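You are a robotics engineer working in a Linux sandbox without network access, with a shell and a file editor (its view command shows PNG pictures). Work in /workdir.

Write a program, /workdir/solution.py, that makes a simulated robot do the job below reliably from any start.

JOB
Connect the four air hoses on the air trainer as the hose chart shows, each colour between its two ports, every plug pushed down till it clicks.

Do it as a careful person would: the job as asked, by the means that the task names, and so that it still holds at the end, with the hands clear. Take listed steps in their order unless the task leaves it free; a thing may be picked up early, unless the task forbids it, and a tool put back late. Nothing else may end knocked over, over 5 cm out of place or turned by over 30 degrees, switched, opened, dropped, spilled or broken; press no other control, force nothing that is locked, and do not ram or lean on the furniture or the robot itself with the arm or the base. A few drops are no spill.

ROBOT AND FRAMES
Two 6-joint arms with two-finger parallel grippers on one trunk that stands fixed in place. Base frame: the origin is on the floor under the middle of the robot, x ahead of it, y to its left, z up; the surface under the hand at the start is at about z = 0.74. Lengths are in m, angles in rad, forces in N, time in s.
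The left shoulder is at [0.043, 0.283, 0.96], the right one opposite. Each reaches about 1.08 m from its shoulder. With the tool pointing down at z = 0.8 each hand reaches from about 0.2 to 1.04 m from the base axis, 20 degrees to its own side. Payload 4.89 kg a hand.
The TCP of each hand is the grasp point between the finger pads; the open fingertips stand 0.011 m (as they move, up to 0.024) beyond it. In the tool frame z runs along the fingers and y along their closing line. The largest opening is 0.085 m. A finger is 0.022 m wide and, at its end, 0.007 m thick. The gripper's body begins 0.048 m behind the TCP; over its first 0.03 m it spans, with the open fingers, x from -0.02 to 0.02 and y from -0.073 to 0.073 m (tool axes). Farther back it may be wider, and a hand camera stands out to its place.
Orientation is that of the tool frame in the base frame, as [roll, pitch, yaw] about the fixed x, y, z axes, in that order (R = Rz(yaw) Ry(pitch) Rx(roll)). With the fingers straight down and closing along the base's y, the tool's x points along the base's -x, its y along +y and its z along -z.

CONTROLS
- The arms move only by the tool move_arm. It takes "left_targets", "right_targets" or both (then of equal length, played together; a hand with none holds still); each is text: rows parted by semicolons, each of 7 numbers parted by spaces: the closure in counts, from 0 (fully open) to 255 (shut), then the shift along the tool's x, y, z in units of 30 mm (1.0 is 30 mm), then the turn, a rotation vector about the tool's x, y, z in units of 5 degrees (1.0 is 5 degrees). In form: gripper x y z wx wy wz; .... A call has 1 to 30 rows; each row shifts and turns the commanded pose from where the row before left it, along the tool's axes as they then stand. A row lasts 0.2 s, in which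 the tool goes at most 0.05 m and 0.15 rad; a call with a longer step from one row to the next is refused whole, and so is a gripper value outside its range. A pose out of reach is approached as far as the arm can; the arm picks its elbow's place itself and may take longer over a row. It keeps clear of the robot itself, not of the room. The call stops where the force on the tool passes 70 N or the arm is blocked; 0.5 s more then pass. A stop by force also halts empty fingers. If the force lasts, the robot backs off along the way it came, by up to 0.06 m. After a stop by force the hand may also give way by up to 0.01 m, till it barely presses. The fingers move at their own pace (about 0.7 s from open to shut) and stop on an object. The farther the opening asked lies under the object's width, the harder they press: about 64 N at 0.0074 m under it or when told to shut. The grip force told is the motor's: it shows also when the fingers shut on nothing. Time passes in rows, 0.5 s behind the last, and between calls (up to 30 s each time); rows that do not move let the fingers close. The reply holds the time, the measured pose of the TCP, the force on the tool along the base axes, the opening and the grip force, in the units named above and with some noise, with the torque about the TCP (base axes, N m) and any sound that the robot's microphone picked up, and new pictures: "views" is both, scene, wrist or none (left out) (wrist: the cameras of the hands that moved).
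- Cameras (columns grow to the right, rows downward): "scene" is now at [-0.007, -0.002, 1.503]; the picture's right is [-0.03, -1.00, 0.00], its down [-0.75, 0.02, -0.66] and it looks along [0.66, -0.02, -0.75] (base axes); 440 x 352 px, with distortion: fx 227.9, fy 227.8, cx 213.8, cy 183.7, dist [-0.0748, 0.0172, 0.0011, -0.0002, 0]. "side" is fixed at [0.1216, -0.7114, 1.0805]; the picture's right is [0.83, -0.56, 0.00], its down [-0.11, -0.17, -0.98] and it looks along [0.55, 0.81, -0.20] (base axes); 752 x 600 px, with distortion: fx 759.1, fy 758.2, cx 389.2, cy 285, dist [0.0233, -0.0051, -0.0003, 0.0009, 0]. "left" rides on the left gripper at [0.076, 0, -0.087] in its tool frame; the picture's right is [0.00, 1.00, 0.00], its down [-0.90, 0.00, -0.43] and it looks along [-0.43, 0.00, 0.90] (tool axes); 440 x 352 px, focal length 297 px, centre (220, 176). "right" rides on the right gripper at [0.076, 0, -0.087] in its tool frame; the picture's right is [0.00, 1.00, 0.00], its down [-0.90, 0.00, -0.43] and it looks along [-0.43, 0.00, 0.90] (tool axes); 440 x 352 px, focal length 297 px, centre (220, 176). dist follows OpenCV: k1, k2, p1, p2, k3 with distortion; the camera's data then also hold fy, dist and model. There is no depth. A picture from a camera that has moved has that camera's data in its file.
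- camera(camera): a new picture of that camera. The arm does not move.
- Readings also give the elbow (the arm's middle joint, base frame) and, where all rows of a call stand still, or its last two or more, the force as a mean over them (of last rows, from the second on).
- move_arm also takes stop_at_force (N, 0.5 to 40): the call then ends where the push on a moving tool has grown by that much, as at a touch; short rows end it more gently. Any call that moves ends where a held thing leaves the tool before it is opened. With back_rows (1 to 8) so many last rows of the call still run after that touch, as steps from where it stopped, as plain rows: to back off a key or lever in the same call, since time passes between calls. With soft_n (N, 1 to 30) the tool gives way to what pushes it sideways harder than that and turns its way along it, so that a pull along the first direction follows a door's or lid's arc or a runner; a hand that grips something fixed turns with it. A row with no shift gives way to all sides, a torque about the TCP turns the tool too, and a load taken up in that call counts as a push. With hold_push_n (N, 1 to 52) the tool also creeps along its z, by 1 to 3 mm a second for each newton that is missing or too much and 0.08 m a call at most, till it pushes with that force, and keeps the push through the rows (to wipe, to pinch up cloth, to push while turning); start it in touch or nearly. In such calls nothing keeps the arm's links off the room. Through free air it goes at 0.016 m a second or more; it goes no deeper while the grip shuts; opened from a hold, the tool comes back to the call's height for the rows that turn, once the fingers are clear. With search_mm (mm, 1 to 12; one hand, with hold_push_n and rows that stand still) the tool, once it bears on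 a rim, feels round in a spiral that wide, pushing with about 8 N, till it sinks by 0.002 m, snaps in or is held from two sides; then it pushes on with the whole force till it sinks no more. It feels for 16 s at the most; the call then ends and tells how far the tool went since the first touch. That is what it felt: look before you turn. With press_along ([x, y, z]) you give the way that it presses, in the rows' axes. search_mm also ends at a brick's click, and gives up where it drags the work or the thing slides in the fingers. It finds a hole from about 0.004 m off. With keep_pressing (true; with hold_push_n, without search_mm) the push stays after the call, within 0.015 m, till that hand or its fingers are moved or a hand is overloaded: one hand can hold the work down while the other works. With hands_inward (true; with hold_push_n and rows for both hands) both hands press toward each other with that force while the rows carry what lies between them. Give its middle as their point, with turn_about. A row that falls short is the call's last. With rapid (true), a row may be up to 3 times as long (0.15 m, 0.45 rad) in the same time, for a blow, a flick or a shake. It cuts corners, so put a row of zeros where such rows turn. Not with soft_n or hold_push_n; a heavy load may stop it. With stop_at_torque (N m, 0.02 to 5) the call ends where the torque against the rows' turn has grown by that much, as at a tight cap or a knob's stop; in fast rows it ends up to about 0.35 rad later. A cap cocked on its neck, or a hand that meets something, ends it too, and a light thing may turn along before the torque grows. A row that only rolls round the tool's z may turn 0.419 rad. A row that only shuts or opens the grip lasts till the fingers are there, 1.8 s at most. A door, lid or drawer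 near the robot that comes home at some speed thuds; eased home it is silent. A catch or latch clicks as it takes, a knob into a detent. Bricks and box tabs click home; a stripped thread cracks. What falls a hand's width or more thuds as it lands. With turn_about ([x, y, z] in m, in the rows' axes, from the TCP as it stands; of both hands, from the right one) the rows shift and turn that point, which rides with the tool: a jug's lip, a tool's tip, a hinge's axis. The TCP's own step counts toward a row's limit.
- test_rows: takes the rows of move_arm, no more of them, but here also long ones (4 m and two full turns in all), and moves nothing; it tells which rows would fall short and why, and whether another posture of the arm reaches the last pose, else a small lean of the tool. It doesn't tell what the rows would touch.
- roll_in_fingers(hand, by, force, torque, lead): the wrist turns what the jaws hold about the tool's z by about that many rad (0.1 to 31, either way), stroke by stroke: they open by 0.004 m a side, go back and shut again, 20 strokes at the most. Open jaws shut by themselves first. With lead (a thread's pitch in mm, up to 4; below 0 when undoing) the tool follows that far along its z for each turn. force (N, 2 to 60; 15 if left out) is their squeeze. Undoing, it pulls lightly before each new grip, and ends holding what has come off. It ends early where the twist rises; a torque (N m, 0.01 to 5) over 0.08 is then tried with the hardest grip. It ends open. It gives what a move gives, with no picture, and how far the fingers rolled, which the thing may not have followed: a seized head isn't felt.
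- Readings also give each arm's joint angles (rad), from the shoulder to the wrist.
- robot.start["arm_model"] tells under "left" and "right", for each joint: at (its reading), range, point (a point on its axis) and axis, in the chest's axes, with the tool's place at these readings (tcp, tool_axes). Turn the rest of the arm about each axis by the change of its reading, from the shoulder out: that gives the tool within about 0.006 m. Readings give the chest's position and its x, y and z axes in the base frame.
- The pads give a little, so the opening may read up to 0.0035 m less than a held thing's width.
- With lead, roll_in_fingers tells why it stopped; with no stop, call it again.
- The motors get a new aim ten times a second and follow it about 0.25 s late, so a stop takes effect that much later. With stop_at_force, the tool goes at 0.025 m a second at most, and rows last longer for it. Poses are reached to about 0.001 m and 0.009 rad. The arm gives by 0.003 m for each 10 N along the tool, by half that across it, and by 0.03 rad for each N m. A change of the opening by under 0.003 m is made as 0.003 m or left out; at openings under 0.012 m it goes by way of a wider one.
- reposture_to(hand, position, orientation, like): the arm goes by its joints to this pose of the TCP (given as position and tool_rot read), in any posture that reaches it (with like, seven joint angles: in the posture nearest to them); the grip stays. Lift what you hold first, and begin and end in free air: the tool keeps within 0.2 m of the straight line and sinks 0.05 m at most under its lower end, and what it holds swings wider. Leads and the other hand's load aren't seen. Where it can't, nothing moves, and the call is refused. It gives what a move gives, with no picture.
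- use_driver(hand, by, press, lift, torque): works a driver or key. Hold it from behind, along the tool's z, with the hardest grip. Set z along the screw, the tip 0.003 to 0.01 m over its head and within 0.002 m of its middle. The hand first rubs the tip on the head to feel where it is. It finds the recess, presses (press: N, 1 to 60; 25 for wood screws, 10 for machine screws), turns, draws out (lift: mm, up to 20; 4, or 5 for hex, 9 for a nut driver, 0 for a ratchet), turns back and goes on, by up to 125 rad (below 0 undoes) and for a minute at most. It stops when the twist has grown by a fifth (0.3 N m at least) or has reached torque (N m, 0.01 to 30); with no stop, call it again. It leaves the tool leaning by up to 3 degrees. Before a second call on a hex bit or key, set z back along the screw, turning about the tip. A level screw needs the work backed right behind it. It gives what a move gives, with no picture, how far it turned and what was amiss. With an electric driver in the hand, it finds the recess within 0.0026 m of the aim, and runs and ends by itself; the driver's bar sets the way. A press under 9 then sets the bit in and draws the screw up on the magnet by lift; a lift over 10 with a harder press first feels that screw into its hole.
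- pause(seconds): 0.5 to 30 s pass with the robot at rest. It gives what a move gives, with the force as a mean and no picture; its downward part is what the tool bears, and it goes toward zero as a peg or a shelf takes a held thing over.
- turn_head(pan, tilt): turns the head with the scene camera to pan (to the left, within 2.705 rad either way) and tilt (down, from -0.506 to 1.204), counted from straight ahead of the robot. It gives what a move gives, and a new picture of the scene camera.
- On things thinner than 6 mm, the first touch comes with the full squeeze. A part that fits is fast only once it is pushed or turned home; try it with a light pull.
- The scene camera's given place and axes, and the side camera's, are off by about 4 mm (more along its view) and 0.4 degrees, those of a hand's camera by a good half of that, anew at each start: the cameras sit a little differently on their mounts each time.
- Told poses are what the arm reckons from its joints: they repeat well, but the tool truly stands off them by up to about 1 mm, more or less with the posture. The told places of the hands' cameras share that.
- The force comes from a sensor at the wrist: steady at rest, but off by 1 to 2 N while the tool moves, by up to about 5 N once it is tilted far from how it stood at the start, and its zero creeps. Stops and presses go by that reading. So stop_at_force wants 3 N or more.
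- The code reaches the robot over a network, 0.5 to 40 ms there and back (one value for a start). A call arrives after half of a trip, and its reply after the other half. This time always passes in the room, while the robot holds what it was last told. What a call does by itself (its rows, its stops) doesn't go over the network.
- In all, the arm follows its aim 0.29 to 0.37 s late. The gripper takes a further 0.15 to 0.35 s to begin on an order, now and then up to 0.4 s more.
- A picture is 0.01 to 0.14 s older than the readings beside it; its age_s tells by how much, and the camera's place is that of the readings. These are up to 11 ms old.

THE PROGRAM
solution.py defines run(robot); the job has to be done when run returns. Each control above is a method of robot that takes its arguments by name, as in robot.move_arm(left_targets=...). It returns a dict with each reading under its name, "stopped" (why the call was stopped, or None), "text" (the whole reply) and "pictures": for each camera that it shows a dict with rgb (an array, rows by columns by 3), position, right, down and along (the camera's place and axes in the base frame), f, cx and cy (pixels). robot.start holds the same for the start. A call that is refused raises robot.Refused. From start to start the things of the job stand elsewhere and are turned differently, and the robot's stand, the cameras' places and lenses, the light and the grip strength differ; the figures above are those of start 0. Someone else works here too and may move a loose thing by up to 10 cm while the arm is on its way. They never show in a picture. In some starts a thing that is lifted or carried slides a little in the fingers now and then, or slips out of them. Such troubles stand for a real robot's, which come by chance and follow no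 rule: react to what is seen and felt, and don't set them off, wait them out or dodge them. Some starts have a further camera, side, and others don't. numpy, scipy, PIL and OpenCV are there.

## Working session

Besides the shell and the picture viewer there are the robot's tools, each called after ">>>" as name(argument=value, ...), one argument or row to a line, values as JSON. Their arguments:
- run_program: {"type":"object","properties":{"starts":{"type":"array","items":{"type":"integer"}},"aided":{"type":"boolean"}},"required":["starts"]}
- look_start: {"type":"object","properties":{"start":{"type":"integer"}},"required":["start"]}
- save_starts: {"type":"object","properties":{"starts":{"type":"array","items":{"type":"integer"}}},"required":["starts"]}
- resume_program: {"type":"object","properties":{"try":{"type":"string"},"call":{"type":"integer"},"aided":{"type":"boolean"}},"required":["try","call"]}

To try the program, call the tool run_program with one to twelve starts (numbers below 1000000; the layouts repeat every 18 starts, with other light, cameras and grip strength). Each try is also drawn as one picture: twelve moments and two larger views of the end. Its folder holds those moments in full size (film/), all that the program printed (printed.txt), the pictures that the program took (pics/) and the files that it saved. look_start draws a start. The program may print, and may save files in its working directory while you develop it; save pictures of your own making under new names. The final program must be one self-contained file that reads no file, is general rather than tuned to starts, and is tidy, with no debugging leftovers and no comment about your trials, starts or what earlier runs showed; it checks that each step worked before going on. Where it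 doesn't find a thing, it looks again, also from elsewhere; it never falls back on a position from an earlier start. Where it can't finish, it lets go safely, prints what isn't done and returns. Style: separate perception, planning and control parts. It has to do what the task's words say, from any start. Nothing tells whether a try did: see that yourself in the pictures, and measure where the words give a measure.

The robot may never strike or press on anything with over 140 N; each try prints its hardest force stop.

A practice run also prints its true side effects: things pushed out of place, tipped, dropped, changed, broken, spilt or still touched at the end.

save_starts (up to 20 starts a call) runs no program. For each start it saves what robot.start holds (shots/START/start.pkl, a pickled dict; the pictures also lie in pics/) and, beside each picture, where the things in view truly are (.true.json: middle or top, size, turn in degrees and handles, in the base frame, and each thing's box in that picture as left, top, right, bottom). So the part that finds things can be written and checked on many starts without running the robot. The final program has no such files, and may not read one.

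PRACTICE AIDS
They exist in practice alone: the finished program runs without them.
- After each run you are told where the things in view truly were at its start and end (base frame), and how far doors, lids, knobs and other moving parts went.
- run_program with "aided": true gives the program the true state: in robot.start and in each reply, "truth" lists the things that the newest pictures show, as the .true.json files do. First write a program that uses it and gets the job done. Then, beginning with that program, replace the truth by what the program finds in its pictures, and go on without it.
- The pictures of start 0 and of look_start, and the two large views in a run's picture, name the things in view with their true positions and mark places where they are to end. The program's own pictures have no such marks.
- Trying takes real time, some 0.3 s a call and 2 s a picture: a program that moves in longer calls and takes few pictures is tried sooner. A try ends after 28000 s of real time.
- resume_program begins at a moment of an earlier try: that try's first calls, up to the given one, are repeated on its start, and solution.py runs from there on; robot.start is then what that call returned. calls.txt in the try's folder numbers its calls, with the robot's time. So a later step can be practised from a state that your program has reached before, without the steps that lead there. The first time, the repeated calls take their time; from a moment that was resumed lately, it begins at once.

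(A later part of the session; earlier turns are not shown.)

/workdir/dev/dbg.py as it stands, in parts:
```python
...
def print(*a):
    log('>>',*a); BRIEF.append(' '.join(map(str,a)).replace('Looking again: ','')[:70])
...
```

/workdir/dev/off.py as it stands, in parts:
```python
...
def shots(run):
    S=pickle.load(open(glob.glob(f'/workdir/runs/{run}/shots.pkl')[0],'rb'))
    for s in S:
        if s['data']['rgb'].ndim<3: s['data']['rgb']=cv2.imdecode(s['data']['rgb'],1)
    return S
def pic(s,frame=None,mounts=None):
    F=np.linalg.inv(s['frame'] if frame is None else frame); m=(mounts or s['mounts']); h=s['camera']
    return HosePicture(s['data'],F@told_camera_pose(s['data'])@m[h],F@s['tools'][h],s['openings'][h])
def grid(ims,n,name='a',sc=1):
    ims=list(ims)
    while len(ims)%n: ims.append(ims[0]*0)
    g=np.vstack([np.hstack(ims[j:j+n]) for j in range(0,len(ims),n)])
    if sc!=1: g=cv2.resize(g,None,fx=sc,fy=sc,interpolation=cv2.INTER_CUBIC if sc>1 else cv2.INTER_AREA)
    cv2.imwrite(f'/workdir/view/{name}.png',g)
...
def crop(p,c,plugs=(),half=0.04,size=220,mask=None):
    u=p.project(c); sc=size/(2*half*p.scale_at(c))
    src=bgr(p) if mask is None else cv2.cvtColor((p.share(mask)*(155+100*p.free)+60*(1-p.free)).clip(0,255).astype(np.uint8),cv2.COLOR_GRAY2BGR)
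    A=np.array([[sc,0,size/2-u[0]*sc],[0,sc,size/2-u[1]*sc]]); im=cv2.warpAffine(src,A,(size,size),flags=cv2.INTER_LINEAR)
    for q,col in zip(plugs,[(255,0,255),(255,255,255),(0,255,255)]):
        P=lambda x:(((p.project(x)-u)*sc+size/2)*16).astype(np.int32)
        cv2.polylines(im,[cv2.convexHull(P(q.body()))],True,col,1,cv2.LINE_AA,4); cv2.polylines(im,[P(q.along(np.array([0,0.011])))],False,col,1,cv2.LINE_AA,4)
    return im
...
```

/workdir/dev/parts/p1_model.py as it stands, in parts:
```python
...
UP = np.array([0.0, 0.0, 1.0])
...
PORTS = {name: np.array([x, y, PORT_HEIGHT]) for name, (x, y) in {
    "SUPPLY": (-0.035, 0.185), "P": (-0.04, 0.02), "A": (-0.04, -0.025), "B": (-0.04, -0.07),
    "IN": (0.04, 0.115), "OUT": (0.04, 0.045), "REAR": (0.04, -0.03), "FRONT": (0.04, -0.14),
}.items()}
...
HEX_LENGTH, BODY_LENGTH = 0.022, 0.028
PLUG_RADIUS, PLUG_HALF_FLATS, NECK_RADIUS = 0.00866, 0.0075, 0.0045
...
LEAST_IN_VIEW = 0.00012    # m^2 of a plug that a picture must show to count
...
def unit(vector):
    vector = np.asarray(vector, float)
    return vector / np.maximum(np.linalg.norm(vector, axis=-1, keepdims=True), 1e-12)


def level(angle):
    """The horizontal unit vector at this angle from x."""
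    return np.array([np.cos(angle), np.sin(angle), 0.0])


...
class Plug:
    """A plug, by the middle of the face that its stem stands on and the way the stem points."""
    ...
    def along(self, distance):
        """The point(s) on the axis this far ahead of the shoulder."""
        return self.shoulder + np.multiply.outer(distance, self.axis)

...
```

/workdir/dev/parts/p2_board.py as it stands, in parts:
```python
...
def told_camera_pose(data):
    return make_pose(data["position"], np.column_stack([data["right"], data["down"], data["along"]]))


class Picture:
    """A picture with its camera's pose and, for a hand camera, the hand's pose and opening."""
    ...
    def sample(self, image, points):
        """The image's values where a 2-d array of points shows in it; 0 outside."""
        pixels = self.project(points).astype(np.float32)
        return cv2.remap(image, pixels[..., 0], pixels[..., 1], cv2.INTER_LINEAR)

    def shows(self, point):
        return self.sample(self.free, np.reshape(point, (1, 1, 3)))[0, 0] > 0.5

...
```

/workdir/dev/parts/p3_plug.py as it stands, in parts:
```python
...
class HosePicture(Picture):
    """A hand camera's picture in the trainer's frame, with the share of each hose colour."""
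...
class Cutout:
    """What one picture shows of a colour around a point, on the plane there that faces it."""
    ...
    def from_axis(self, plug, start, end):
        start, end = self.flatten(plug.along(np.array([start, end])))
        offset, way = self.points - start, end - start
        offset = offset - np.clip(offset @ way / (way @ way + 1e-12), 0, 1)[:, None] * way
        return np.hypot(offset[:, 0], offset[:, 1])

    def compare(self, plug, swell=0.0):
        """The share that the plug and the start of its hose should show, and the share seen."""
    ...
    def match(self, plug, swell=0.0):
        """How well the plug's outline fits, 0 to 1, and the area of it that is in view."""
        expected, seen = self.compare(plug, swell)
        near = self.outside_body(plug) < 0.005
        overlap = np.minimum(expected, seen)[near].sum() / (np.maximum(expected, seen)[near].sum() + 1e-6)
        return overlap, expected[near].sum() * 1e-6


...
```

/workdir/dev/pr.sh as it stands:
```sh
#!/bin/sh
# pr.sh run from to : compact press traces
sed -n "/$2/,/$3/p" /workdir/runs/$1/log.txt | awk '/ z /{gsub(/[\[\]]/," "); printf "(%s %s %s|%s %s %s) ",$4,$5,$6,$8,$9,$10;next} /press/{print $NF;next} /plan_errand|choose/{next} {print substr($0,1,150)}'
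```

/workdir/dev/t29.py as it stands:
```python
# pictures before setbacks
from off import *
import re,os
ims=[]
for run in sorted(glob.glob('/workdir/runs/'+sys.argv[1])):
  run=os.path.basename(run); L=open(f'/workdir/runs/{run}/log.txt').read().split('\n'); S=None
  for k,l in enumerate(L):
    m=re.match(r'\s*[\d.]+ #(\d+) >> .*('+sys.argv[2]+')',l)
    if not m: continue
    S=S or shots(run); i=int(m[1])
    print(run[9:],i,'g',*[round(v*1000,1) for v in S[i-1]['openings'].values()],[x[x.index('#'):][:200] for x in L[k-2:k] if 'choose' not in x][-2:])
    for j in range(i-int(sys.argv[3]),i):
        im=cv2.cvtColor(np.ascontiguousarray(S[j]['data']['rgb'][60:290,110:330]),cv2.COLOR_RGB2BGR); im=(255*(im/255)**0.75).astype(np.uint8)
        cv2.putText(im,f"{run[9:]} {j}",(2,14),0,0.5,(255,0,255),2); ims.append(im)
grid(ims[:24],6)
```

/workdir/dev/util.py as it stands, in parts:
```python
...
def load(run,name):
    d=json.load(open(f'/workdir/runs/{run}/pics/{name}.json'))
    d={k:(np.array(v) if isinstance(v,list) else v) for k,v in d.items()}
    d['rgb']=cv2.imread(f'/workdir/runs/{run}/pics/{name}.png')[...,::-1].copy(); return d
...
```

View /workdir/view/b.png

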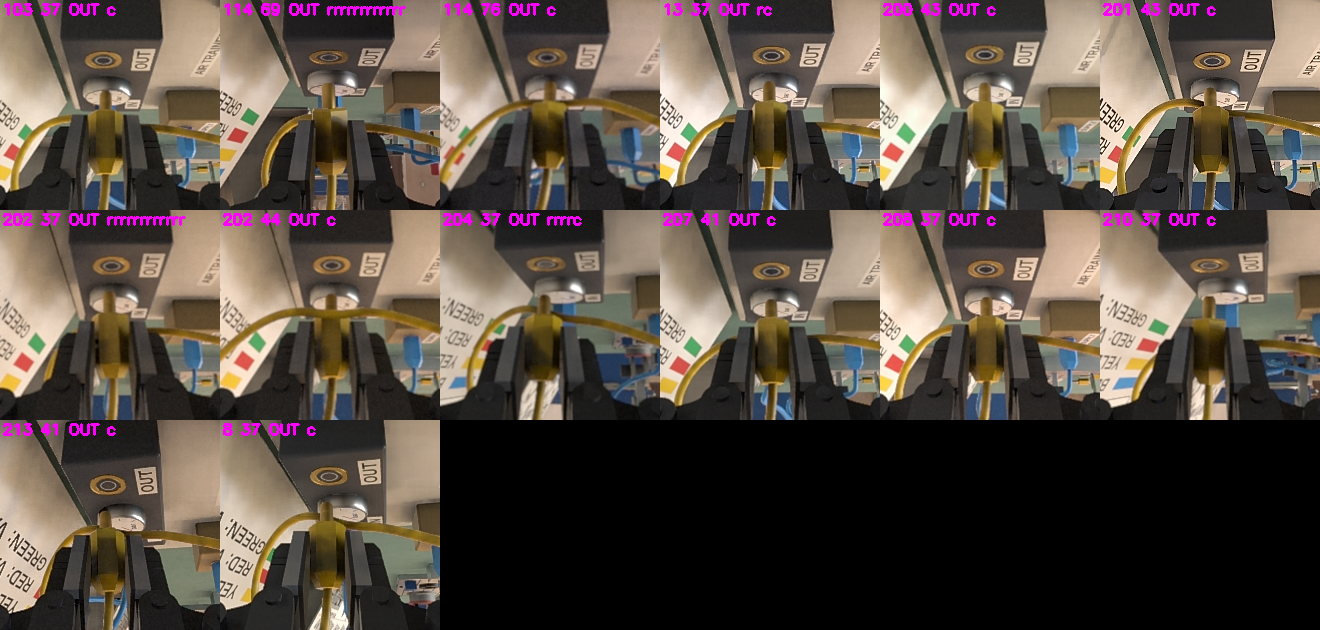

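View /workdir/view/a.png

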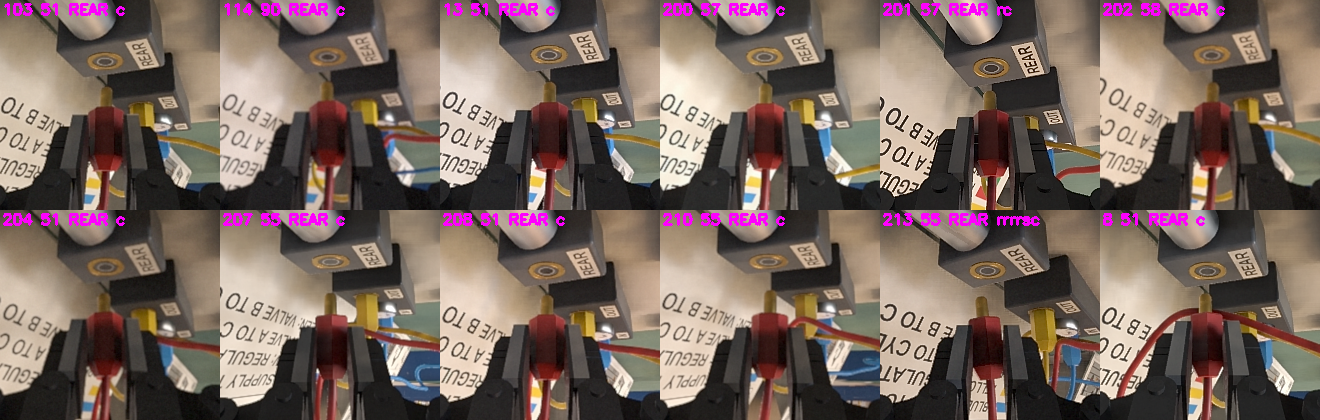

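```bash
cd /workdir/dev; ls ../runs/015_start13/ ../runs/015_start13/film | head -40; cat > t34.py <<'EOF'
from off import *
ims=[]
for run in sys.argv[1:]:
    S=shots(run); 
    for i in (-4,-1):
        s=S[i]; im=cv2.cvtColor(np.ascontiguousarray(s['data']['rgb'][::-1,::-1]),cv2.COLOR_RGB2BGR); cv2.putText(im,run,(2,14),0,0.5,(255,0,255),2); ims.append(im)
grid(ims,4,sc=0.85)
EOF
python3 t34.py 015_start13 015_start8 015_start208 015_start200; grep -h "check" ../runs/01[35]_*/log.txt | sed 's/.*check //; s/a\[.*m0/ m0/' | tr -d '<>[]' | awk '{print $1, $(NF-1)}' | sort | uniq -c | awk '{printf "%s %s x%s; ",$2,$3,$1}'
```

```text
../runs/015_start13/:
calls.txt
film
film.png
log.txt
pics
printed.txt
shots.pkl
solution.py

../runs/015_start13/film:
00_0s.png
01_17s.png
02_40s.png
03_72s.png
04_131s.png
05_169s.png
06_211s.png
07_281s.png
08_367s.png
09_470s.png
10_561s.png
11_679s.png
A 40. x4; A 40.2 x9; A 40.5 x6; A 40.7 x1; A 41. x2; B 40. x1; B 40.2 x7; B 40.5 x8; B 40.7 x6; FRONT 40. x12; FRONT 40.2 x5; FRONT 40.5 x5; IN 40. x15; IN 40.2 x4; IN 40.5 x1; IN 40.7 x2; OUT 39. x3; OUT 39.2 x2; OUT 39.5 x5; OUT 39.7 x4; OUT 40. x7; OUT 40.2 x1; P 40. x9; P 40.2 x7; P 40.5 x5; P 40.7 x1; REAR 39.7 x1; REAR 40. x9; REAR 40.2 x5; REAR 40.5 x4; REAR 40.7 x1; REAR 41.7 x2; SUPPLY 40. x4; SUPPLY 40.2 x3; SUPPLY 40.5 x7; SUPPLY 40.7 x5; SUPPLY 41. x2; SUPPLY 41.2 x1; 
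```

View /workdir/view/a.png

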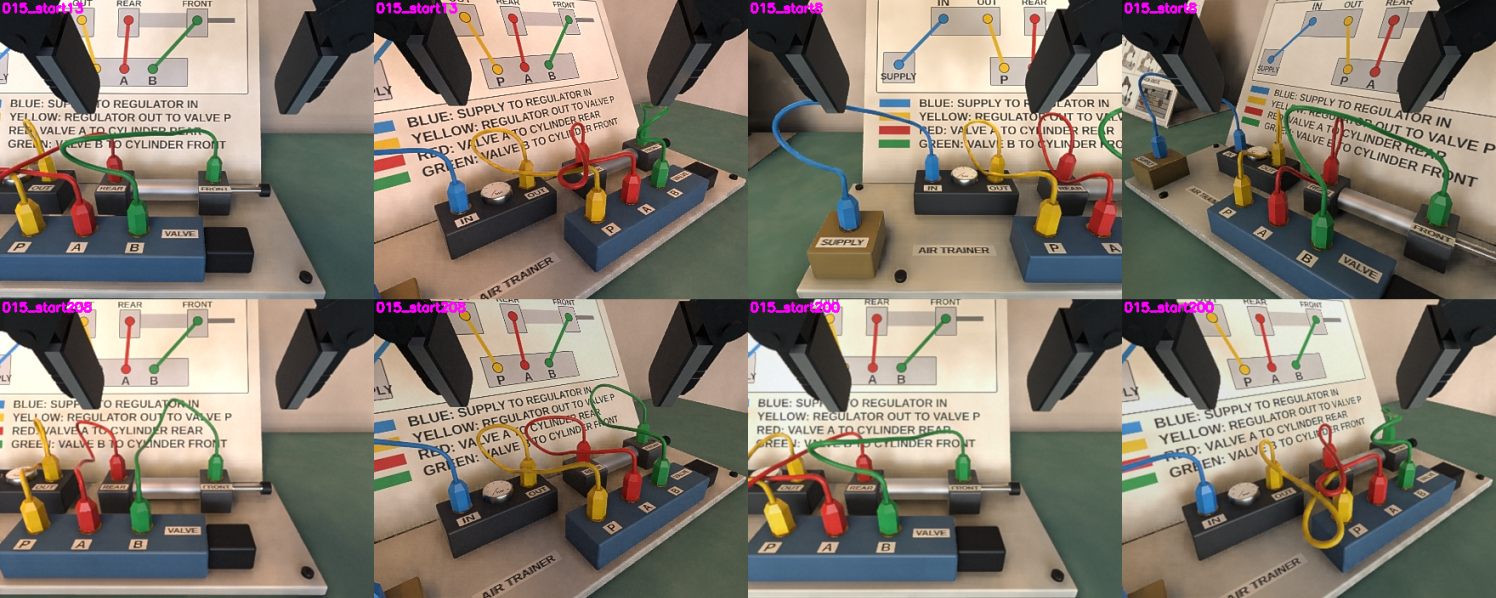

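```bash
cd /workdir/dev; python3 - <<'EOF'
import pickle,numpy as np
s=pickle.load(open('/workdir/shots/0/start.pkl','rb'))
print(np.array(s['arm_model']['left']['range']).round(2).tolist())
EOF
cat > t35.py <<'EOF'
from off import *
import os
COL={'SUPPLY':'blue','IN':'blue','P':'yellow','OUT':'yellow','A':'red','REAR':'red','B':'green','FRONT':'green'}
def top_height(pictures,plug):
    cutouts=[Cutout(p,plug.colour,plug.along(-0.018)) for p in pictures]
    cutouts=[c for c in cutouts if c.match(plug)[1]>LEAST_IN_VIEW]
    masks=[c.from_axis(plug,-0.024,-0.026)<0.012 for c in cutouts]
    def misfit(slide,swell,corner):
        q=Plug(plug.colour,plug.along(slide),plug.axis,level(corner))
        return sum((np.subtract(*c.compare(q,swell))[m]**2).sum() for c,m in zip(cutouts,masks))
    return -1000*min((misfit(sl,sw,co),sl) for sl in np.arange(-0.004,0.0021,0.00025) for sw in (-0.5,0,0.5) for co in (0,np.pi/6))[1]
for run in sorted(glob.glob('/workdir/runs/01[35]_*')):
    run=os.path.basename(run); S=[s for s in shots(run) if 'check' in s['tag']][-4:]
    if not S: continue
    P=[HosePicture(s['data'],np.linalg.inv(s['frames'][s['camera']])@told_camera_pose(s['data'])@s['mounts'][s['camera']],np.linalg.inv(s['frames'][s['camera']])@s['tools'][s['camera']],s['openings'][s['camera']]) for s in S]
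    h=np.array([top_height(P,Plug(COL[n],PORTS[n],-UP)) for n in COL])
    print(run.ljust(14),' '.join(f'{n}{v:5.1f}' for n,v in zip(COL,h-np.median(h))),np.median(h).round(1))
EOF
python3 t35.py
```

```text
[[-2.97, 2.97], [-1.66, 1.95], [0.0, 0.0], [0.03, 2.86], [-1.15, 4.76], [-2.97, 2.97], [-3.05, 3.05]]
013_start101   SUPPLY -0.1 IN -1.4 P  0.9 OUT -0.1 A  0.6 REAR  0.1 B  0.4 FRONT -1.1 0.4
013_start105   SUPPLY -1.1 IN -1.1 P  1.4 OUT  0.1 A  1.4 REAR -0.1 B  1.1 FRONT -0.1 -0.4
013_start107   SUPPLY -0.1 IN -1.9 P  1.1 OUT -1.4 A  1.9 REAR  0.1 B  0.4 FRONT -1.9 0.1
013_start109   SUPPLY  0.0 IN -0.8 P  1.5 OUT -0.5 A  1.0 REAR  0.0 B  0.5 FRONT -0.5 -0.0
013_start111   SUPPLY  0.3 IN -0.5 P  1.3 OUT -0.3 A  1.8 REAR -0.5 B  1.5 FRONT -1.3 -0.3
013_start113   SUPPLY -0.9 IN -1.1 P  0.6 OUT  0.1 A  1.1 REAR  0.1 B -0.1 FRONT -0.9 0.1
013_start114   SUPPLY -0.3 IN -1.3 P  0.8 OUT  1.5 A  0.8 REAR -0.8 B  0.3 FRONT -1.5 0.2
013_start122   SUPPLY -0.1 IN -0.4 P  1.1 OUT -0.4 A  1.9 REAR  0.1 B  1.6 FRONT -0.9 -0.9
013_start17    SUPPLY -0.9 IN -0.1 P  0.4 OUT  0.1 A  0.4 REAR -0.1 B  0.9 FRONT -1.1 0.1
013_start8     SUPPLY  0.0 IN -1.0 P  0.0 OUT -0.8 A  0.0 REAR  3.0 B  0.5 FRONT -1.5 0.7
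015_start103   SUPPLY -0.4 IN -0.9 P  1.4 OUT -0.4 A  0.9 REAR  0.4 B  0.4 FRONT -0.6 -0.1
015_start114   SUPPLY  0.3 IN -1.3 P  1.0 OUT -0.8 A  1.3 REAR -0.3 B  0.5 FRONT -1.8 0.2
015_start13    SUPPLY -0.6 IN -0.6 P  0.4 OUT -0.6 A  0.9 REAR  0.6 B  0.6 FRONT -0.4 0.1
015_start200   SUPPLY -0.8 IN  0.0 P  1.5 OUT -0.8 A  1.0 REAR -0.5 B  1.3 FRONT  0.0 -0.0
015_start201   SUPPLY -1.0 IN -0.8 P  0.3 OUT  0.0 A  0.0 REAR  0.3 B  0.3 FRONT -1.3 0.7
015_start202   SUPPLY -0.1 IN -0.9 P  1.4 OUT -0.1 A  1.4 REAR  0.1 B  0.4 FRONT -0.4 -0.4
015_start204   SUPPLY -0.4 IN -0.4 P  1.1 OUT -0.4 A  1.9 REAR  0.4 B  1.6 FRONT -0.6 -0.4
015_start207   SUPPLY -0.4 IN -0.4 P  0.9 OUT -0.4 A  0.9 REAR  0.4 B  0.4 FRONT -1.4 0.1
015_start208   SUPPLY  0.0 IN -1.3 P  0.5 OUT  0.0 A  1.0 REAR -0.3 B  0.3 FRONT -2.0 -0.0
015_start210   SUPPLY -0.1 IN  0.1 P  1.1 OUT -0.9 A  0.9 REAR -0.4 B  0.9 FRONT -1.1 0.1
015_start213   SUPPLY -0.9 IN -0.4 P  1.1 OUT -0.4 A  0.9 REAR  0.4 B  0.4 FRONT -0.6 0.1
015_start8     SUPPLY  0.4 IN -0.4 P -0.6 OUT -0.4 A  0.6 REAR  2.1 B  0.9 FRONT -1.9 0.6
```

```bash
cd /workdir/dev; cat > t36.py <<'EOF'
from off import *
COL={'SUPPLY':'blue','IN':'blue','P':'yellow','OUT':'yellow','A':'red','REAR':'red','B':'green','FRONT':'green'}
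ims=[]
for run,names in (('013_start114',('OUT','P')),('015_start208',('OUT','REAR','A','FRONT'))):
    S=[s for s in shots(run) if 'check' in s['tag']][-4:]
    P=[HosePicture(s['data'],np.linalg.inv(s['frames'][s['camera']])@told_camera_pose(s['data'])@s['mounts'][s['camera']],np.linalg.inv(s['frames'][s['camera']])@s['tools'][s['camera']],s['openings'][s['camera']]) for s in S]
    for n in names:
        q=Plug(COL[n],PORTS[n],-UP)
        ims+=[crop(p,q.middle,[q],0.024,200)[::-1,::-1] for p in P]
grid(ims,8,sc=0.95)
EOF
python3 t36.py
```

```text
(no output)
```

View /workdir/view/a.png

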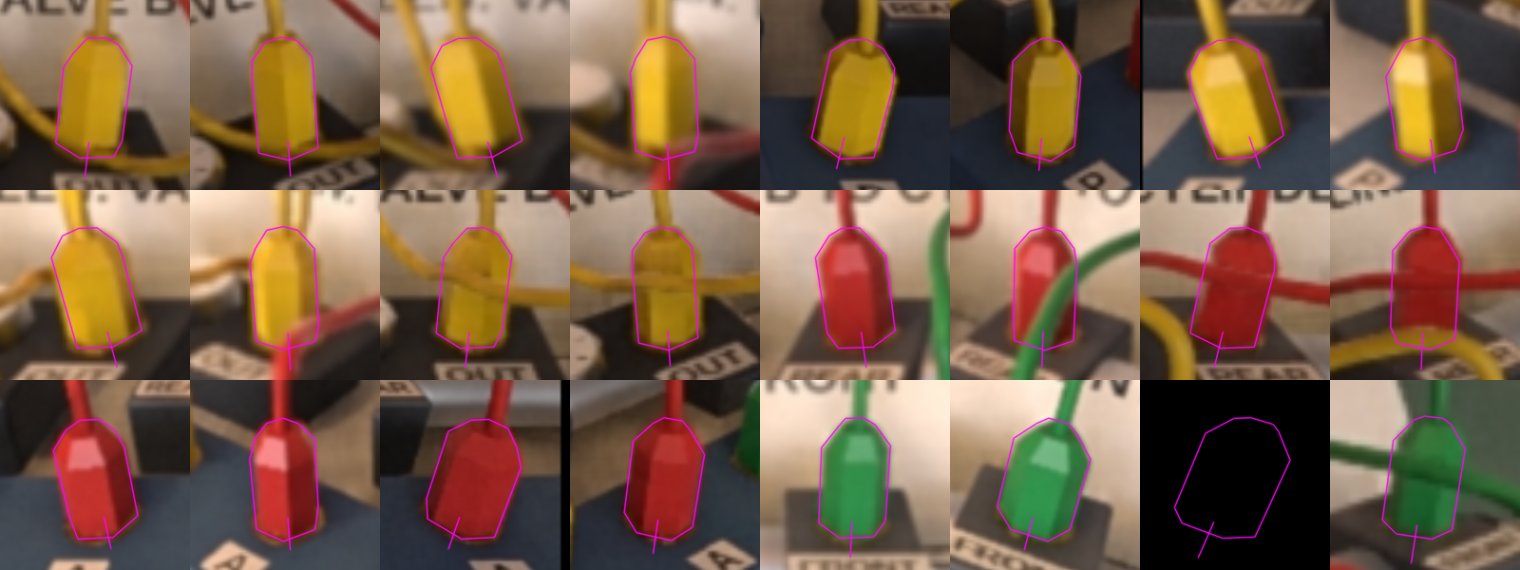

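```bash
cd /workdir/dev; cat > t35.py <<'EOF'
from off import *
import os
COL={'SUPPLY':'blue','IN':'blue','P':'yellow','OUT':'yellow','A':'red','REAR':'red','B':'green','FRONT':'green'}
HUE={'red':(1,-1.1,0),'yellow':(0,0.88,-1),'green':(-0.9,1,0),'blue':(-0.8,0,1)}
def rise(pictures,plug,lo):
    slides=np.arange(-0.002,0.0061,0.00025); tot=np.zeros((2,len(slides)))
    for p in pictures:
        if not p.shows(plug.middle): continue
        hue=np.maximum(p.rgb@np.float32(HUE[plug.colour]),0)
        side=unit(np.cross(UP,plug.middle-p.position)); fwd=np.cross(side,UP)
        # outline of the cone, both sides
        t=np.linspace(0.1,1,10); 
        r=0.0081+(NECK_RADIUS*0.95-0.0081)*t; z=HEX_LENGTH+(BODY_LENGTH-HEX_LENGTH)*t
        a=np.radians(lo)
        pts=np.concatenate([plug.shoulder+np.outer(z,UP)+np.outer(r,s*np.cos(a)*side+np.sin(a)*fwd) for s in(-1,1)])
        nrm=np.concatenate([np.tile(unit(s*0.8*side+0.7*UP),(10,1)) for s in(-1,1)])
        P=pts[None]+slides[:,None,None]*UP
        d=p.sample(hue,P-0.0008*nrm)-p.sample(hue,P+0.0008*nrm)
        tot[0]+=d[:,:10].sum(1); tot[1]+=d[:,10:].sum(1)
    return 1000*slides[tot.argmax(1)].mean()
for run in sorted(glob.glob('/workdir/runs/01[35]_*')):
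    run=os.path.basename(run); S=[s for s in shots(run) if 'check' in s['tag']][-4:]
    if not S: continue
    P=[Picture(s['data'],np.linalg.inv(s['frames'][s['camera']])@told_camera_pose(s['data'])@s['mounts'][s['camera']],np.linalg.inv(s['frames'][s['camera']])@s['tools'][s['camera']],s['openings'][s['camera']]) for s in S]
    h=np.array([rise(P,Plug(COL[n],PORTS[n],-UP),25) for n in COL])
    print(run.ljust(14),' '.join(f'{n}{v:5.1f}' for n,v in zip(COL,h-np.median(h))),np.median(h).round(1))
EOF
python3 t35.py
```

```text
013_start101   SUPPLY  0.1 IN -0.6 P  0.9 OUT -0.1 A  0.4 REAR -0.2 B  0.4 FRONT -1.1 -0.3
013_start105   SUPPLY  0.1 IN -0.6 P  1.2 OUT -0.2 A  1.2 REAR -0.1 B  1.2 FRONT -0.2 -0.8
013_start107   SUPPLY  0.4 IN -0.8 P  0.9 OUT -0.6 A  1.6 REAR -0.4 B  0.7 FRONT -1.1 -0.4
013_start109   SUPPLY -0.4 IN -0.7 P  0.6 OUT -0.2 A  0.7 REAR  0.2 B  0.3 FRONT -0.2 -0.2
013_start111   SUPPLY -0.2 IN  0.0 P  0.5 OUT -0.4 A  1.2 REAR  0.0 B  0.5 FRONT -0.1 -0.4
013_start113   SUPPLY -0.4 IN -0.5 P  0.6 OUT  0.2 A  1.0 REAR -0.2 B  0.2 FRONT -0.2 -0.5
013_start114   SUPPLY -0.1 IN -1.0 P  0.5 OUT  1.2 A  0.4 REAR -0.4 B  0.1 FRONT -1.0 -0.0
013_start122   SUPPLY  0.1 IN -0.1 P  0.6 OUT -0.2 A  0.6 REAR -1.4 B  0.4 FRONT -0.8 -0.5
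013_start17    SUPPLY  0.2 IN -0.6 P  0.6 OUT -0.2 A  0.8 REAR -0.2 B  0.6 FRONT -0.5 -0.5
013_start8     SUPPLY  0.6 IN -0.8 P  0.4 OUT -0.6 A  0.3 REAR -0.1 B  0.1 FRONT -1.1 0.1
015_start103   SUPPLY  0.1 IN -0.6 P  0.9 OUT -0.3 A  0.4 REAR -0.1 B  0.1 FRONT -0.6 -0.2
015_start114   SUPPLY  0.6 IN -1.2 P  0.8 OUT -0.5 A  0.9 REAR -0.5 B  0.5 FRONT -1.5 -0.1
015_start13    SUPPLY -0.0 IN -0.8 P  0.6 OUT -0.5 A  0.6 REAR  0.0 B  0.4 FRONT -0.9 -0.1
015_start200   SUPPLY  0.2 IN -0.8 P  0.7 OUT -1.6 A  0.7 REAR -0.7 B  0.8 FRONT -0.2 -0.2
015_start201   SUPPLY -0.4 IN -0.2 P  0.2 OUT  0.5 A  0.5 REAR -0.2 B  0.6 FRONT -0.5 -0.1
015_start202   SUPPLY  0.0 IN -0.8 P  0.3 OUT -0.5 A  0.5 REAR -0.0 B  0.1 FRONT -0.5 -0.3
015_start204   SUPPLY  0.4 IN -0.4 P  0.8 OUT -0.6 A  0.9 REAR -0.6 B  0.5 FRONT -0.9 -0.2
015_start207   SUPPLY -0.1 IN  0.1 P  0.6 OUT -0.4 A  0.8 REAR -0.3 B  0.4 FRONT -0.4 -0.4
015_start208   SUPPLY  0.0 IN -0.5 P  0.5 OUT -0.0 A  0.9 REAR  0.0 B  0.1 FRONT -1.0 -0.2
015_start210   SUPPLY  0.1 IN -0.1 P  1.0 OUT -0.1 A  0.6 REAR -0.1 B  0.5 FRONT -0.6 -0.1
015_start213   SUPPLY -0.8 IN -0.8 P  0.1 OUT  0.2 A  0.2 REAR -0.1 B  0.1 FRONT -1.2 0.4
015_start8     SUPPLY  0.1 IN -0.3 P  0.3 OUT -0.4 A  0.4 REAR  1.3 B -0.1 FRONT -1.1 0.3
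```

```bash
cd /workdir/dev; grep -v "  z \[" ../runs/015_start114/log.txt | sed -n 8,42p | cut -c1-210; python3 t29.py '015_*' 'met something' 2
```

```text
  76.2 #16 take right <blue S[-166.8 -233.9    7.8] a[ 0.02 -1.   -0.01] m0.91> <grip out[-0.05 -0.01  1.  ] lean42 d6.0 o27 c0.0> -> <blue S[ 5.7  0.  33.5] a[0.67 0.   0.74] m0.80>
 122.3 #17 fit_held -> <blue S[ 6.7 -0.  34.7] a[ 0.67 -0.    0.74] m0.75>
 132.4 #17    NOTE heard: snap
 134.0 #17 press -> click
 134.0 #17 insert SUPPLY 1.396 -> None
 134.0 #17 OFFSET right SUPPLY 80 0.9 0.3 0.9
 143.8 #19 plan_errand [<blue S[-214.4  285.2    7.5] a[-0.99 -0.15 -0.  ] m0.91> to IN land[]] -> [left 2.7 <grip out[-0.    0.01  1.  ] lean42 d4.5 o27 c2.2>]
 143.8 #19 plan_errand [<blue S[-35. 185.  40.] a[-0. -0. -1.] m0.00> to SUPPLY land[160. 145.]] -> [left 0.9 <grip out[-1.  0.  0.] lean42 d6.0 o27 c0.0>]
 143.8 #19 choose -> (<blue S[-214.4  285.2    7.5] a[-0.99 -0.15 -0.  ] m0.91>, left)
 154.2 #21 plan_errand [<blue S[-214.4  285.6    7.3] a[-0.99 -0.16  0.  ] m0.89> to IN land[]] -> [left 5.3 <grip out[-0.    0.01  1.  ] lean42 d3.0 o23 c4.7>]
 163.1 #22    STOP left stopped in row 18 (left hand): the force on the tool changed by as much as was asked; the commanded pose now lies on the row's line, as far along as the tool got [-2.2  1.   1.9]
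 165.4 #22 >> Looking again: the fingers met something beside the blue plug.
 171.2 #24 plan_errand [<blue S[-214.6  285.3    7.5] a[-0.99 -0.14 -0.  ] m0.90> to IN land[]] -> [left 2.8 <grip out[-0.    0.01  1.  ] lean35 d4.5 o23 c2.2>]
 171.2 #24 plan_errand [<blue S[-35. 185.  40.] a[-0. -0. -1.] m0.00> to SUPPLY land[160. 145.]] -> [left 0.9 <grip out[-1.  0.  0.] lean42 d6.0 o27 c0.0>]
 171.2 #24 choose -> (<blue S[-214.6  285.3    7.5] a[-0.99 -0.14 -0.  ] m0.90>, left)
 181.6 #26 plan_errand [<blue S[-214.3  285.7    7.3] a[-0.99 -0.15  0.  ] m0.90> to IN land[]] -> [left 1.9 <grip out[-0.    0.01  1.  ] lean42 d6.0 o23 c1.4>]
 190.5 #27    STOP left stopped in row 16 (left hand): the force on the tool changed by as much as was asked; the commanded pose now lies on the row's line, as far along as the tool got [-1.8  1.   1.3]
 192.8 #27 >> Looking again: the fingers met something beside the blue plug.
 198.6 #29 plan_errand [<blue S[-214.5  285.5    7.7] a[-0.99 -0.15 -0.  ] m0.91> to IN land[]] -> [left 2.6 <grip out[-0.    0.01  1.  ] lean42 d4.5 o27 c2.1>]
 198.6 #29 plan_errand [<blue S[-35. 185.  40.] a[-0. -0. -1.] m0.00> to SUPPLY land[160. 145.]] -> [left 0.9 <grip out[-1.  0.  0.] lean42 d6.0 o27 c0.0>]
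 198.6 #29 choose -> (<blue S[-214.5  285.5    7.7] a[-0.99 -0.15 -0.  ] m0.91>, left)
 209.0 #31 plan_errand [<blue S[-214.6  285.8    7.8] a[-0.99 -0.15 -0.01] m0.90> to IN land[]] -> [left 7.1 <grip out[-0.01  0.01  1.  ] lean42 d6.0 o23 c6.5>]
 218.0 #32    STOP left stopped in row 18 (left hand): the force on the tool changed by as much as was asked; the commanded pose now lies on the row's line, as far along as the tool got [-1.5  1.   1.3]
 220.2 #32 >> Looking again: the fingers met something beside the blue plug.
 226.1 #34 plan_errand [<blue S[-214.3  285.4    7.7] a[-0.99 -0.14 -0.  ] m0.90> to IN land[]] -> [left 2.5 <grip out[-0.    0.01  1.  ] lean35 d4.5 o27 c1.9>]
 226.1 #34 plan_errand [<blue S[-35. 185.  40.] a[-0. -0. -1.] m0.00> to SUPPLY land[160. 145.]] -> [left 0.9 <grip out[-1.  0.  0.] lean42 d6.0 o27 c0.0>]
 226.1 #34 choose -> (<blue S[-214.3  285.4    7.7] a[-0.99 -0.14 -0.  ] m0.90>, left)
 236.6 #36 plan_errand [<blue S[-214.4  285.8    7.6] a[-0.99 -0.15 -0.  ] m0.89> to IN land[]] -> [left 1.9 <grip out[-0.    0.01  1.  ] lean42 d6.0 o23 c1.4>]
 245.4 #37    STOP left stopped in row 17 (left hand): the force on the tool changed by as much as was asked; the commanded pose now lies on the row's line, as far along as the tool got [-1.8  1.   1.3]
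 247.6 #37 >> Looking again: the fingers met something beside the blue plug.
 253.5 #39 plan_errand [<blue S[-214.8  285.1    7.8] a[-0.99 -0.15 -0.  ] m0.92> to IN land[]] -> [left 2.3 <grip out[-0.    0.01  1.  ] lean35 d6.0 o23 c1.7>]
 253.5 #39 plan_errand [<blue S[-35. 185.  40.] a[-0. -0. -1.] m0.00> to SUPPLY land[160. 145.]] -> [left 0.9 <grip out[-1.  0.  0.] lean42 d6.0 o27 c0.0>]
 253.5 #39 choose -> (<blue S[-214.8  285.1    7.8] a[-0.99 -0.15 -0.  ] m0.92>, left)
 264.0 #41 plan_errand [<blue S[-214.3  285.7    7.4] a[-0.99 -0.15  0.  ] m0.89> to IN land[]] -> [left 7.1 <grip out[-0.    0.01  1.  ] lean42 d6.0 o23 c6.5>]
 272.9 #42    STOP left stopped in row 18 (left hand): the force on the tool changed by as much as was asked; the commanded pose now lies on the row's line, as far along as the tool got [-1.4  0.9  0.5]
114 22 g 23.2 84.8 ['#21 plan_errand [<blue S[-214.4  285.6    7.3] a[-0.99 -0.16  0.  ] m0.89> to IN land[]] -> [left 5.3 <grip out[-0.    0.01  1.  ] lean42 d3.0 o23 c4.7>]', "#22    STOP left stopped in row 18 (left hand): the force on the tool changed by as much as was asked; the commanded pose now lies on the row's line, as far along as the tool got [-2.2  1.   1.9]"]
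114 27 g 22.8 84.8 ['#26 plan_errand [<blue S[-214.3  285.7    7.3] a[-0.99 -0.15  0.  ] m0.90> to IN land[]] -> [left 1.9 <grip out[-0.    0.01  1.  ] lean42 d6.0 o23 c1.4>]', "#27    STOP left stopped in row 16 (left hand): the force on the tool changed by as much as was asked; the commanded pose now lies on the row's line, as far along as the tool got [-1.8  1.   1.3]"]
114 32 g 23.2 84.8 ['#31 plan_errand [<blue S[-214.6  285.8    7.8] a[-0.99 -0.15 -0.01] m0.90> to IN land[]] -> [left 7.1 <grip out[-0.01  0.01  1.  ] lean42 d6.0 o23 c6.5>]', "#32    STOP left stopped in row 18 (left hand): the force on the tool changed by as much as was asked; the commanded pose now lies on the row's line, as far along as the tool got [-1.5  1.   1.3]"]
114 37 g 23.2 84.8 ['#36 plan_errand [<blue S[-214.4  285.8    7.6] a[-0.99 -0.15 -0.  ] m0.89> to IN land[]] -> [left 1.9 <grip out[-0.    0.01  1.  ] lean42 d6.0 o23 c1.4>]', "#37    STOP left stopped in row 17 (left hand): the force on the tool changed by as much as was asked; the commanded pose now lies on the row's line, as far along as the tool got [-1.8  1.   1.3]"]
114 42 g 22.8 84.8 ['#41 plan_errand [<blue S[-214.3  285.7    7.4] a[-0.99 -0.15  0.  ] m0.89> to IN land[]] -> [left 7.1 <grip out[-0.    0.01  1.  ] lean42 d6.0 o23 c6.5>]', "#42    STOP left stopped in row 18 (left hand): the force on the tool changed by as much as was asked; the commanded pose now lies on the row's line, as far along as the tool got [-1.4  0.9  0.5]"]
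```

View /workdir/view/a.png

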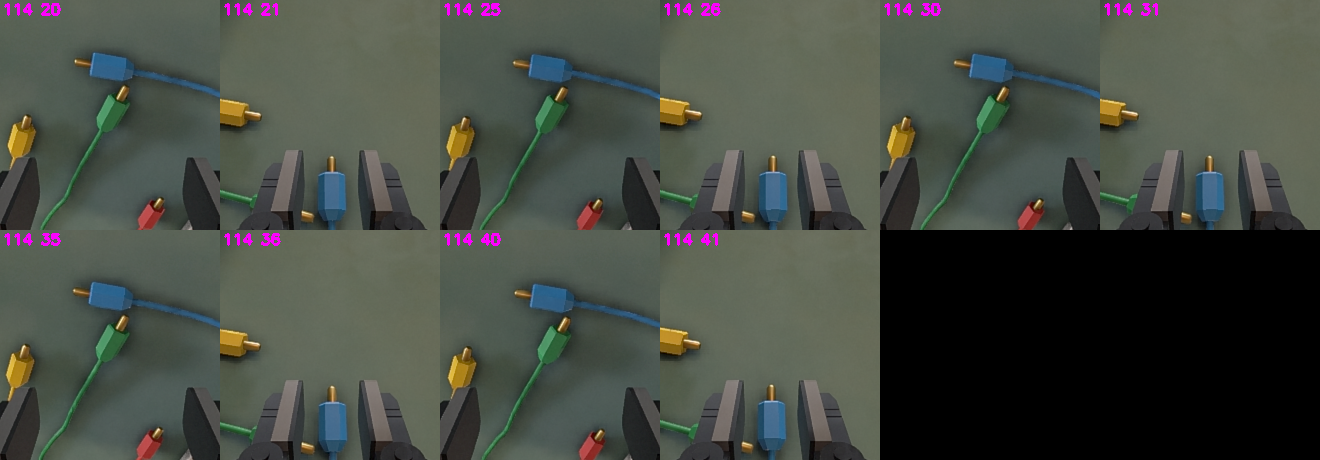

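```bash
cd /workdir/dev; for r in 114 202 204; do echo == $r; grep -v plan_errand ../runs/015_start$r/log.txt | grep -A9 "take .*yellow" | grep -v "  z \[" | cut -c1-230 | grep "take\|fit_held"; done; sh pr.sh 015_start202 "#38 fit_held" "did not click" | cut -c1-260 | head -14;  sh pr.sh 015_start114 "#70 fit_held" "did not click" | cut -c1-260 | head -14; cat > t37.py <<'EOF'
from off import *
ims=[]
for a in sys.argv[1:]:
    run,i=a.split(':'); s=shots(run)[int(i)]
    im=cv2.cvtColor(np.ascontiguousarray(s['data']['rgb'][130:352,110:330]),cv2.COLOR_RGB2BGR); im=(255*(im/255)**0.6).astype(np.uint8)
    cv2.putText(im,a[9:],(2,14),0,0.5,(255,0,255),1); ims.append(im)
grid(ims,4,sc=1.6)
EOF
python3 t37.py 015_start202:35 015_start202:36 015_start202:37 015_start204:37 015_start114:67 015_start114:68 015_start114:69 015_start208:37
```

```text
== 114
 455.9 #62 take right <yellow S[-256.9 -103.8    8.6] a[-0.02 -1.    0.02] m0.75> <grip out[-0.05  0.02  1.  ] lean42 d6.0 o27 c0.0> -> <yellow S[ 6.1 -0.  33.3] a[0.67 0.   0.74] m0.80>
 488.7 #63 fit_held -> <yellow S[ 6.1  0.  33.3] a[0.67 0.   0.74] m0.58>
 547.9 #69 take left <yellow S[-219.7   99.9    7.3] a[-0.97 -0.   -0.25] m0.92> <grip out[-0.25 -0.    0.97] lean50 d4.5 o27 c2.7> -> <yellow S[ 7.   0.  35.6] a[0.76 0.   0.65] m0.90>
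 568.8 #70 fit_held -> <yellow S[ 7.  -0.  35.6] a[ 0.76 -0.    0.65] m0.46>
 713.6 #76 take right <yellow S[-164.7  -80.3    8.3] a[-0.02 -1.   -0.05] m0.91> <grip out[-0.05 -0.05  1.  ] lean42 d6.0 o27 c0.0> -> <yellow S[ 5.3  0.  34.2] a[0.67 0.   0.74] m0.73>
 731.2 #77 fit_held -> <yellow S[ 5.9  0.  34.7] a[0.67 0.   0.74] m0.59>
== 202
 234.6 #30 take right <yellow S[-159.6 -281.7    7.4] a[ 0.25 -0.97  0.  ] m0.94> <grip out[-0.05 -0.01  1.  ] lean42 d4.5 o27 c0.7> -> <yellow S[ 4.2  0.  34.7] a[ 0.66 -0.    0.75] m0.90>
 273.3 #31 fit_held -> <yellow S[ 4.5  0.  35.1] a[ 0.66 -0.    0.75] m0.64>
 320.3 #37 take right <yellow S[-236.    44.8    8.8] a[-0.92 -0.4   0.03] m0.92> <grip out[0.02 0.03 1.  ] lean42 d4.5 o27 c1.5> -> <yellow S[ 4.7  0.  34. ] a[0.67 0.   0.74] m0.93>
 340.7 #38 fit_held -> <yellow S[ 4.7  0.  34. ] a[ 0.67 -0.    0.74] m0.66>
 490.6 #44 take right <yellow S[-153.7  -39.3    7.7] a[ 0.1  -0.99 -0.03] m0.93> <grip out[-0.05 -0.04  1.  ] lean42 d6.0 o27 c0.0> -> <yellow S[ 5.3  0.  33.1] a[0.67 0.   0.74] m0.86>
 507.5 #45 fit_held -> <yellow S[ 6.6  0.  34.5] a[0.67 0.   0.74] m0.73>
== 204
 233.0 #30 take right <yellow S[-256.6 -104.4    8. ] a[-0.02 -1.    0.01] m0.82> <grip out[-0.05  0.01  1.  ] lean42 d6.0 o27 c0.0> -> <yellow S[ 6.   0.  32.9] a[0.67 0.   0.74] m0.79>
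 266.0 #31 fit_held -> <yellow S[ 6.1  0.  33.1] a[0.67 0.   0.74] m0.54>
 312.3 #37 take left <yellow S[-219.5  101.4    7.3] a[-0.96  0.01 -0.26] m0.91> <grip out[-0.26  0.    0.96] lean50 d4.5 o27 c2.5> -> <yellow S[ 6.7  0.  32.8] a[ 0.76 -0.    0.65] m0.94>
 333.1 #38 fit_held -> <yellow S[ 8.8  0.  34.6] a[0.76 0.   0.65] m0.61>
 340.7 #38 fit_held -> <yellow S[ 4.7  0.  34. ] a[ 0.67 -0.    0.74] m0.66>
(39.4 25.9 82.9|1.2 -1.6 0.6) (39.5 25.9 80.2|-1.3 -1.9 11.5) (39.6 25.6 80.|-3.9 -2. 22.2) (39.6 26.1 80.2|0.8 -0.6 3.6) rim
(39.7 28.1 82.1|1. -1.9 0.6) (39.6 28. 79.8|-0.8 -2.3 10.) (39.5 27.8 79.7|-3.3 -2.6 20.4) (39.5 28. 79.9|1.5 -0.8 2.) rim
(39.9 24.5 82.5|1.5 -1.1 -0.1) (39.9 24.4 80.2|-1.2 -1.7 11.4) (39.9 24.1 80.1|-3.8 -2. 21.9) (39.9 24.4 80.3|1.5 -0.7 2.) rim
(40.7 30.8 82.|1.3 -1.4 0.4) (40.7 30.6 80.2|-1.5 -2.8 11.5) (40.5 30.3 80.|-1.8 -2.7 21.2) (40.6 30.6 80.2|1.3 -1.4 1.7) rim
(38.1 26.9 82.4|1.4 -1.4 0.6) (38.3 26.8 80.1|-0.9 -2.1 11.8) (38.3 26.6 79.9|-3.4 -2.3 22.6) (38.4 27. 80.1|1.3 -0.7 4.) rim
(42.1 26.8 83.|1.4 -1.8 0.6) (42.1 26.8 80.1|-0.8 -1.9 9.6) (42.1 26.7 80.1|-3.4 -2. 20.1) (42.1 26.9 80.3|1.4 -1.2 1.8) rim
(40.2 33. 82.8|1.8 -1.8 0.6) (40.1 32.9 80.2|-1.3 -2.1 11.7) (40.1 32.6 80.1|-3.9 -2.5 21.8) (40.1 33. 80.3|0.7 -0.6 4.2) rim
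(40.1 21.9 82.5|1.4 -1.1 0.2) (40.3 21.8 80.2|-0.9 -1.2 11.2) (40.5 21.6 80.1|-2.6 -1.3 20.6) (40.7 21.8 80.3|1.6 -0.4 1.7) rim
(36.2 27.4 82.6|1.4 -2.2 0.7) (36. 26.9 80.|-0.5 0.4 11.) (36.1 26.7 79.9|-3.7 -1.9 21.9) (36.3 26.3 80.3|1.3 -0.4 3.4) rim
(44. 26.9 82.4|1.2 -1.5 0.9) (44. 27.1 80.2|-1.1 -1.7 11.2) (44. 26.9 80.1|-3.2 -2. 20.1) (44. 27.2 80.3|1.7 -0.7 1.8) rim
(39.7 35. 82.1|1.9 -1.9 0.7) (39.9 35. 80.2|-0.6 -1.8 11.3) (40.2 34.8 80.1|-2.3 -2.1 19.6) (40.3 34.9 80.3|1.5 -0.9 2.1) rim
(40.4 19.8 82.7|1.3 -1.4 1.) (40.5 19.7 80.2|-0.5 -1.6 11.6) (40.8 19.5 80.|-2.4 -1.4 20.5) (40.8 19.8 80.2|1.8 -0.1 3.9) rim
 462.1 #38 >> Looking again: the yellow plug did not click into port OUT.
 568.8 #70 fit_held -> <yellow S[ 7.  -0.  35.6] a[ 0.76 -0.    0.65] m0.46>
(41.2 23.6 82.8|-1.3 -0.4 -1.4) (41.5 23.2 80.5|-1.9 0.4 10.3) (41.3 22.9 80.4|-1.5 2.1 21.7) (41. 23.1 80.7|-0.5 -0. 1.1) rim
(40.8 25. 82.6|-1.3 -0.4 -1.7) (39.8 24.6 80.3|-3. 0.9 9.) (39.8 24.3 80.1|-4.6 2.7 19.9) (39.1 24.4 80.4|-0.1 0.1 -0.3) rim
(40.5 21.3 82.2|-1. -0.5 -1.9) (40.7 20.3 80.2|-3.2 0.4 9.9) (40.9 19.8 80.1|-4.3 1.5 20.6) (41.2 19.3 80.7|-1.2 0.2 -0.3) rim
(40.5 27.7 82.3|-1. -1. -1.6) (40.6 27.5 79.9|-3.3 0.7 10.1) (40.3 27.2 79.8|-2.8 2.7 20.9) (40.6 27.7 80.|-1.7 0.7 2.1) rim
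(38.4 23.8 82.4|-1. -0.1 -2.) (38.3 23.2 80.5|-3. 1.1 8.8) (38.4 22.7 80.3|-4.9 2.4 20.5) (38.5 23.1 80.5|-1.4 0.9 0.9) rim
(41.4 24.5 82.4|-1.6 -0.2 -1.8) (42.4 24.2 80.3|-2.5 0.8 10.3) (42.4 23.8 80.1|-4.6 2.6 22.4) (42.8 24.2 80.4|-3.2 0.4 2.2) rim
(40.2 29.7 82.5|-1.1 -0.8 -1.9) (39.7 29.9 78.4|-5.8 0.4 5.7) (39.5 29.4 77.3|-4.6 1. 13.9) (39.5 29.7 77.4|-1.7 0.5 -0.2) rim
(40.5 18.7 82.3|-1.7 -0.1 -1.9) (41. 18.6 80.3|-2.6 0.8 9.3) (40.9 18.2 80.2|-2.3 1.8 19.7) (41.1 18.4 80.5|-1.3 0.5 -0.2) rim
(36.8 23.8 82.2|-1.3 -0.7 -1.8) (36.5 23.7 80.2|-3.2 0.8 9.7) (36.5 23.3 80.1|-4.3 2. 20.8) (36.6 23.8 80.3|-1.8 1. 1.4) rim
(44.4 24.1 82.6|-1.5 -0.1 -1.6) (43.9 23.7 80.4|-4. 1.1 9.6) (43.9 23.4 80.3|-5.1 2.2 20.3) (43. 22.5 80.7|-1.1 -0.1 -0.8) rim
(40.5 32.2 82.2|-1.1 -0.5 -1.9) (40. 30.8 78.3|-2.9 -2.6 5.) (39.8 30.7 77.5|-4. -2.6 16.) (39.9 30.9 77.5|-0.9 -0.1 -0.3) rim
(40.1 16.6 82.2|-1.3 0.3 -2.) (40.2 16.4 80.3|-2.6 0.6 9.4) (40.4 16. 80.1|-4. 1.8 20.1) (40.5 16.3 80.4|-1.1 0.3 -0.4) rim
 686.8 #70 >> Looking again: the yellow plug did not click into port OUT.
```

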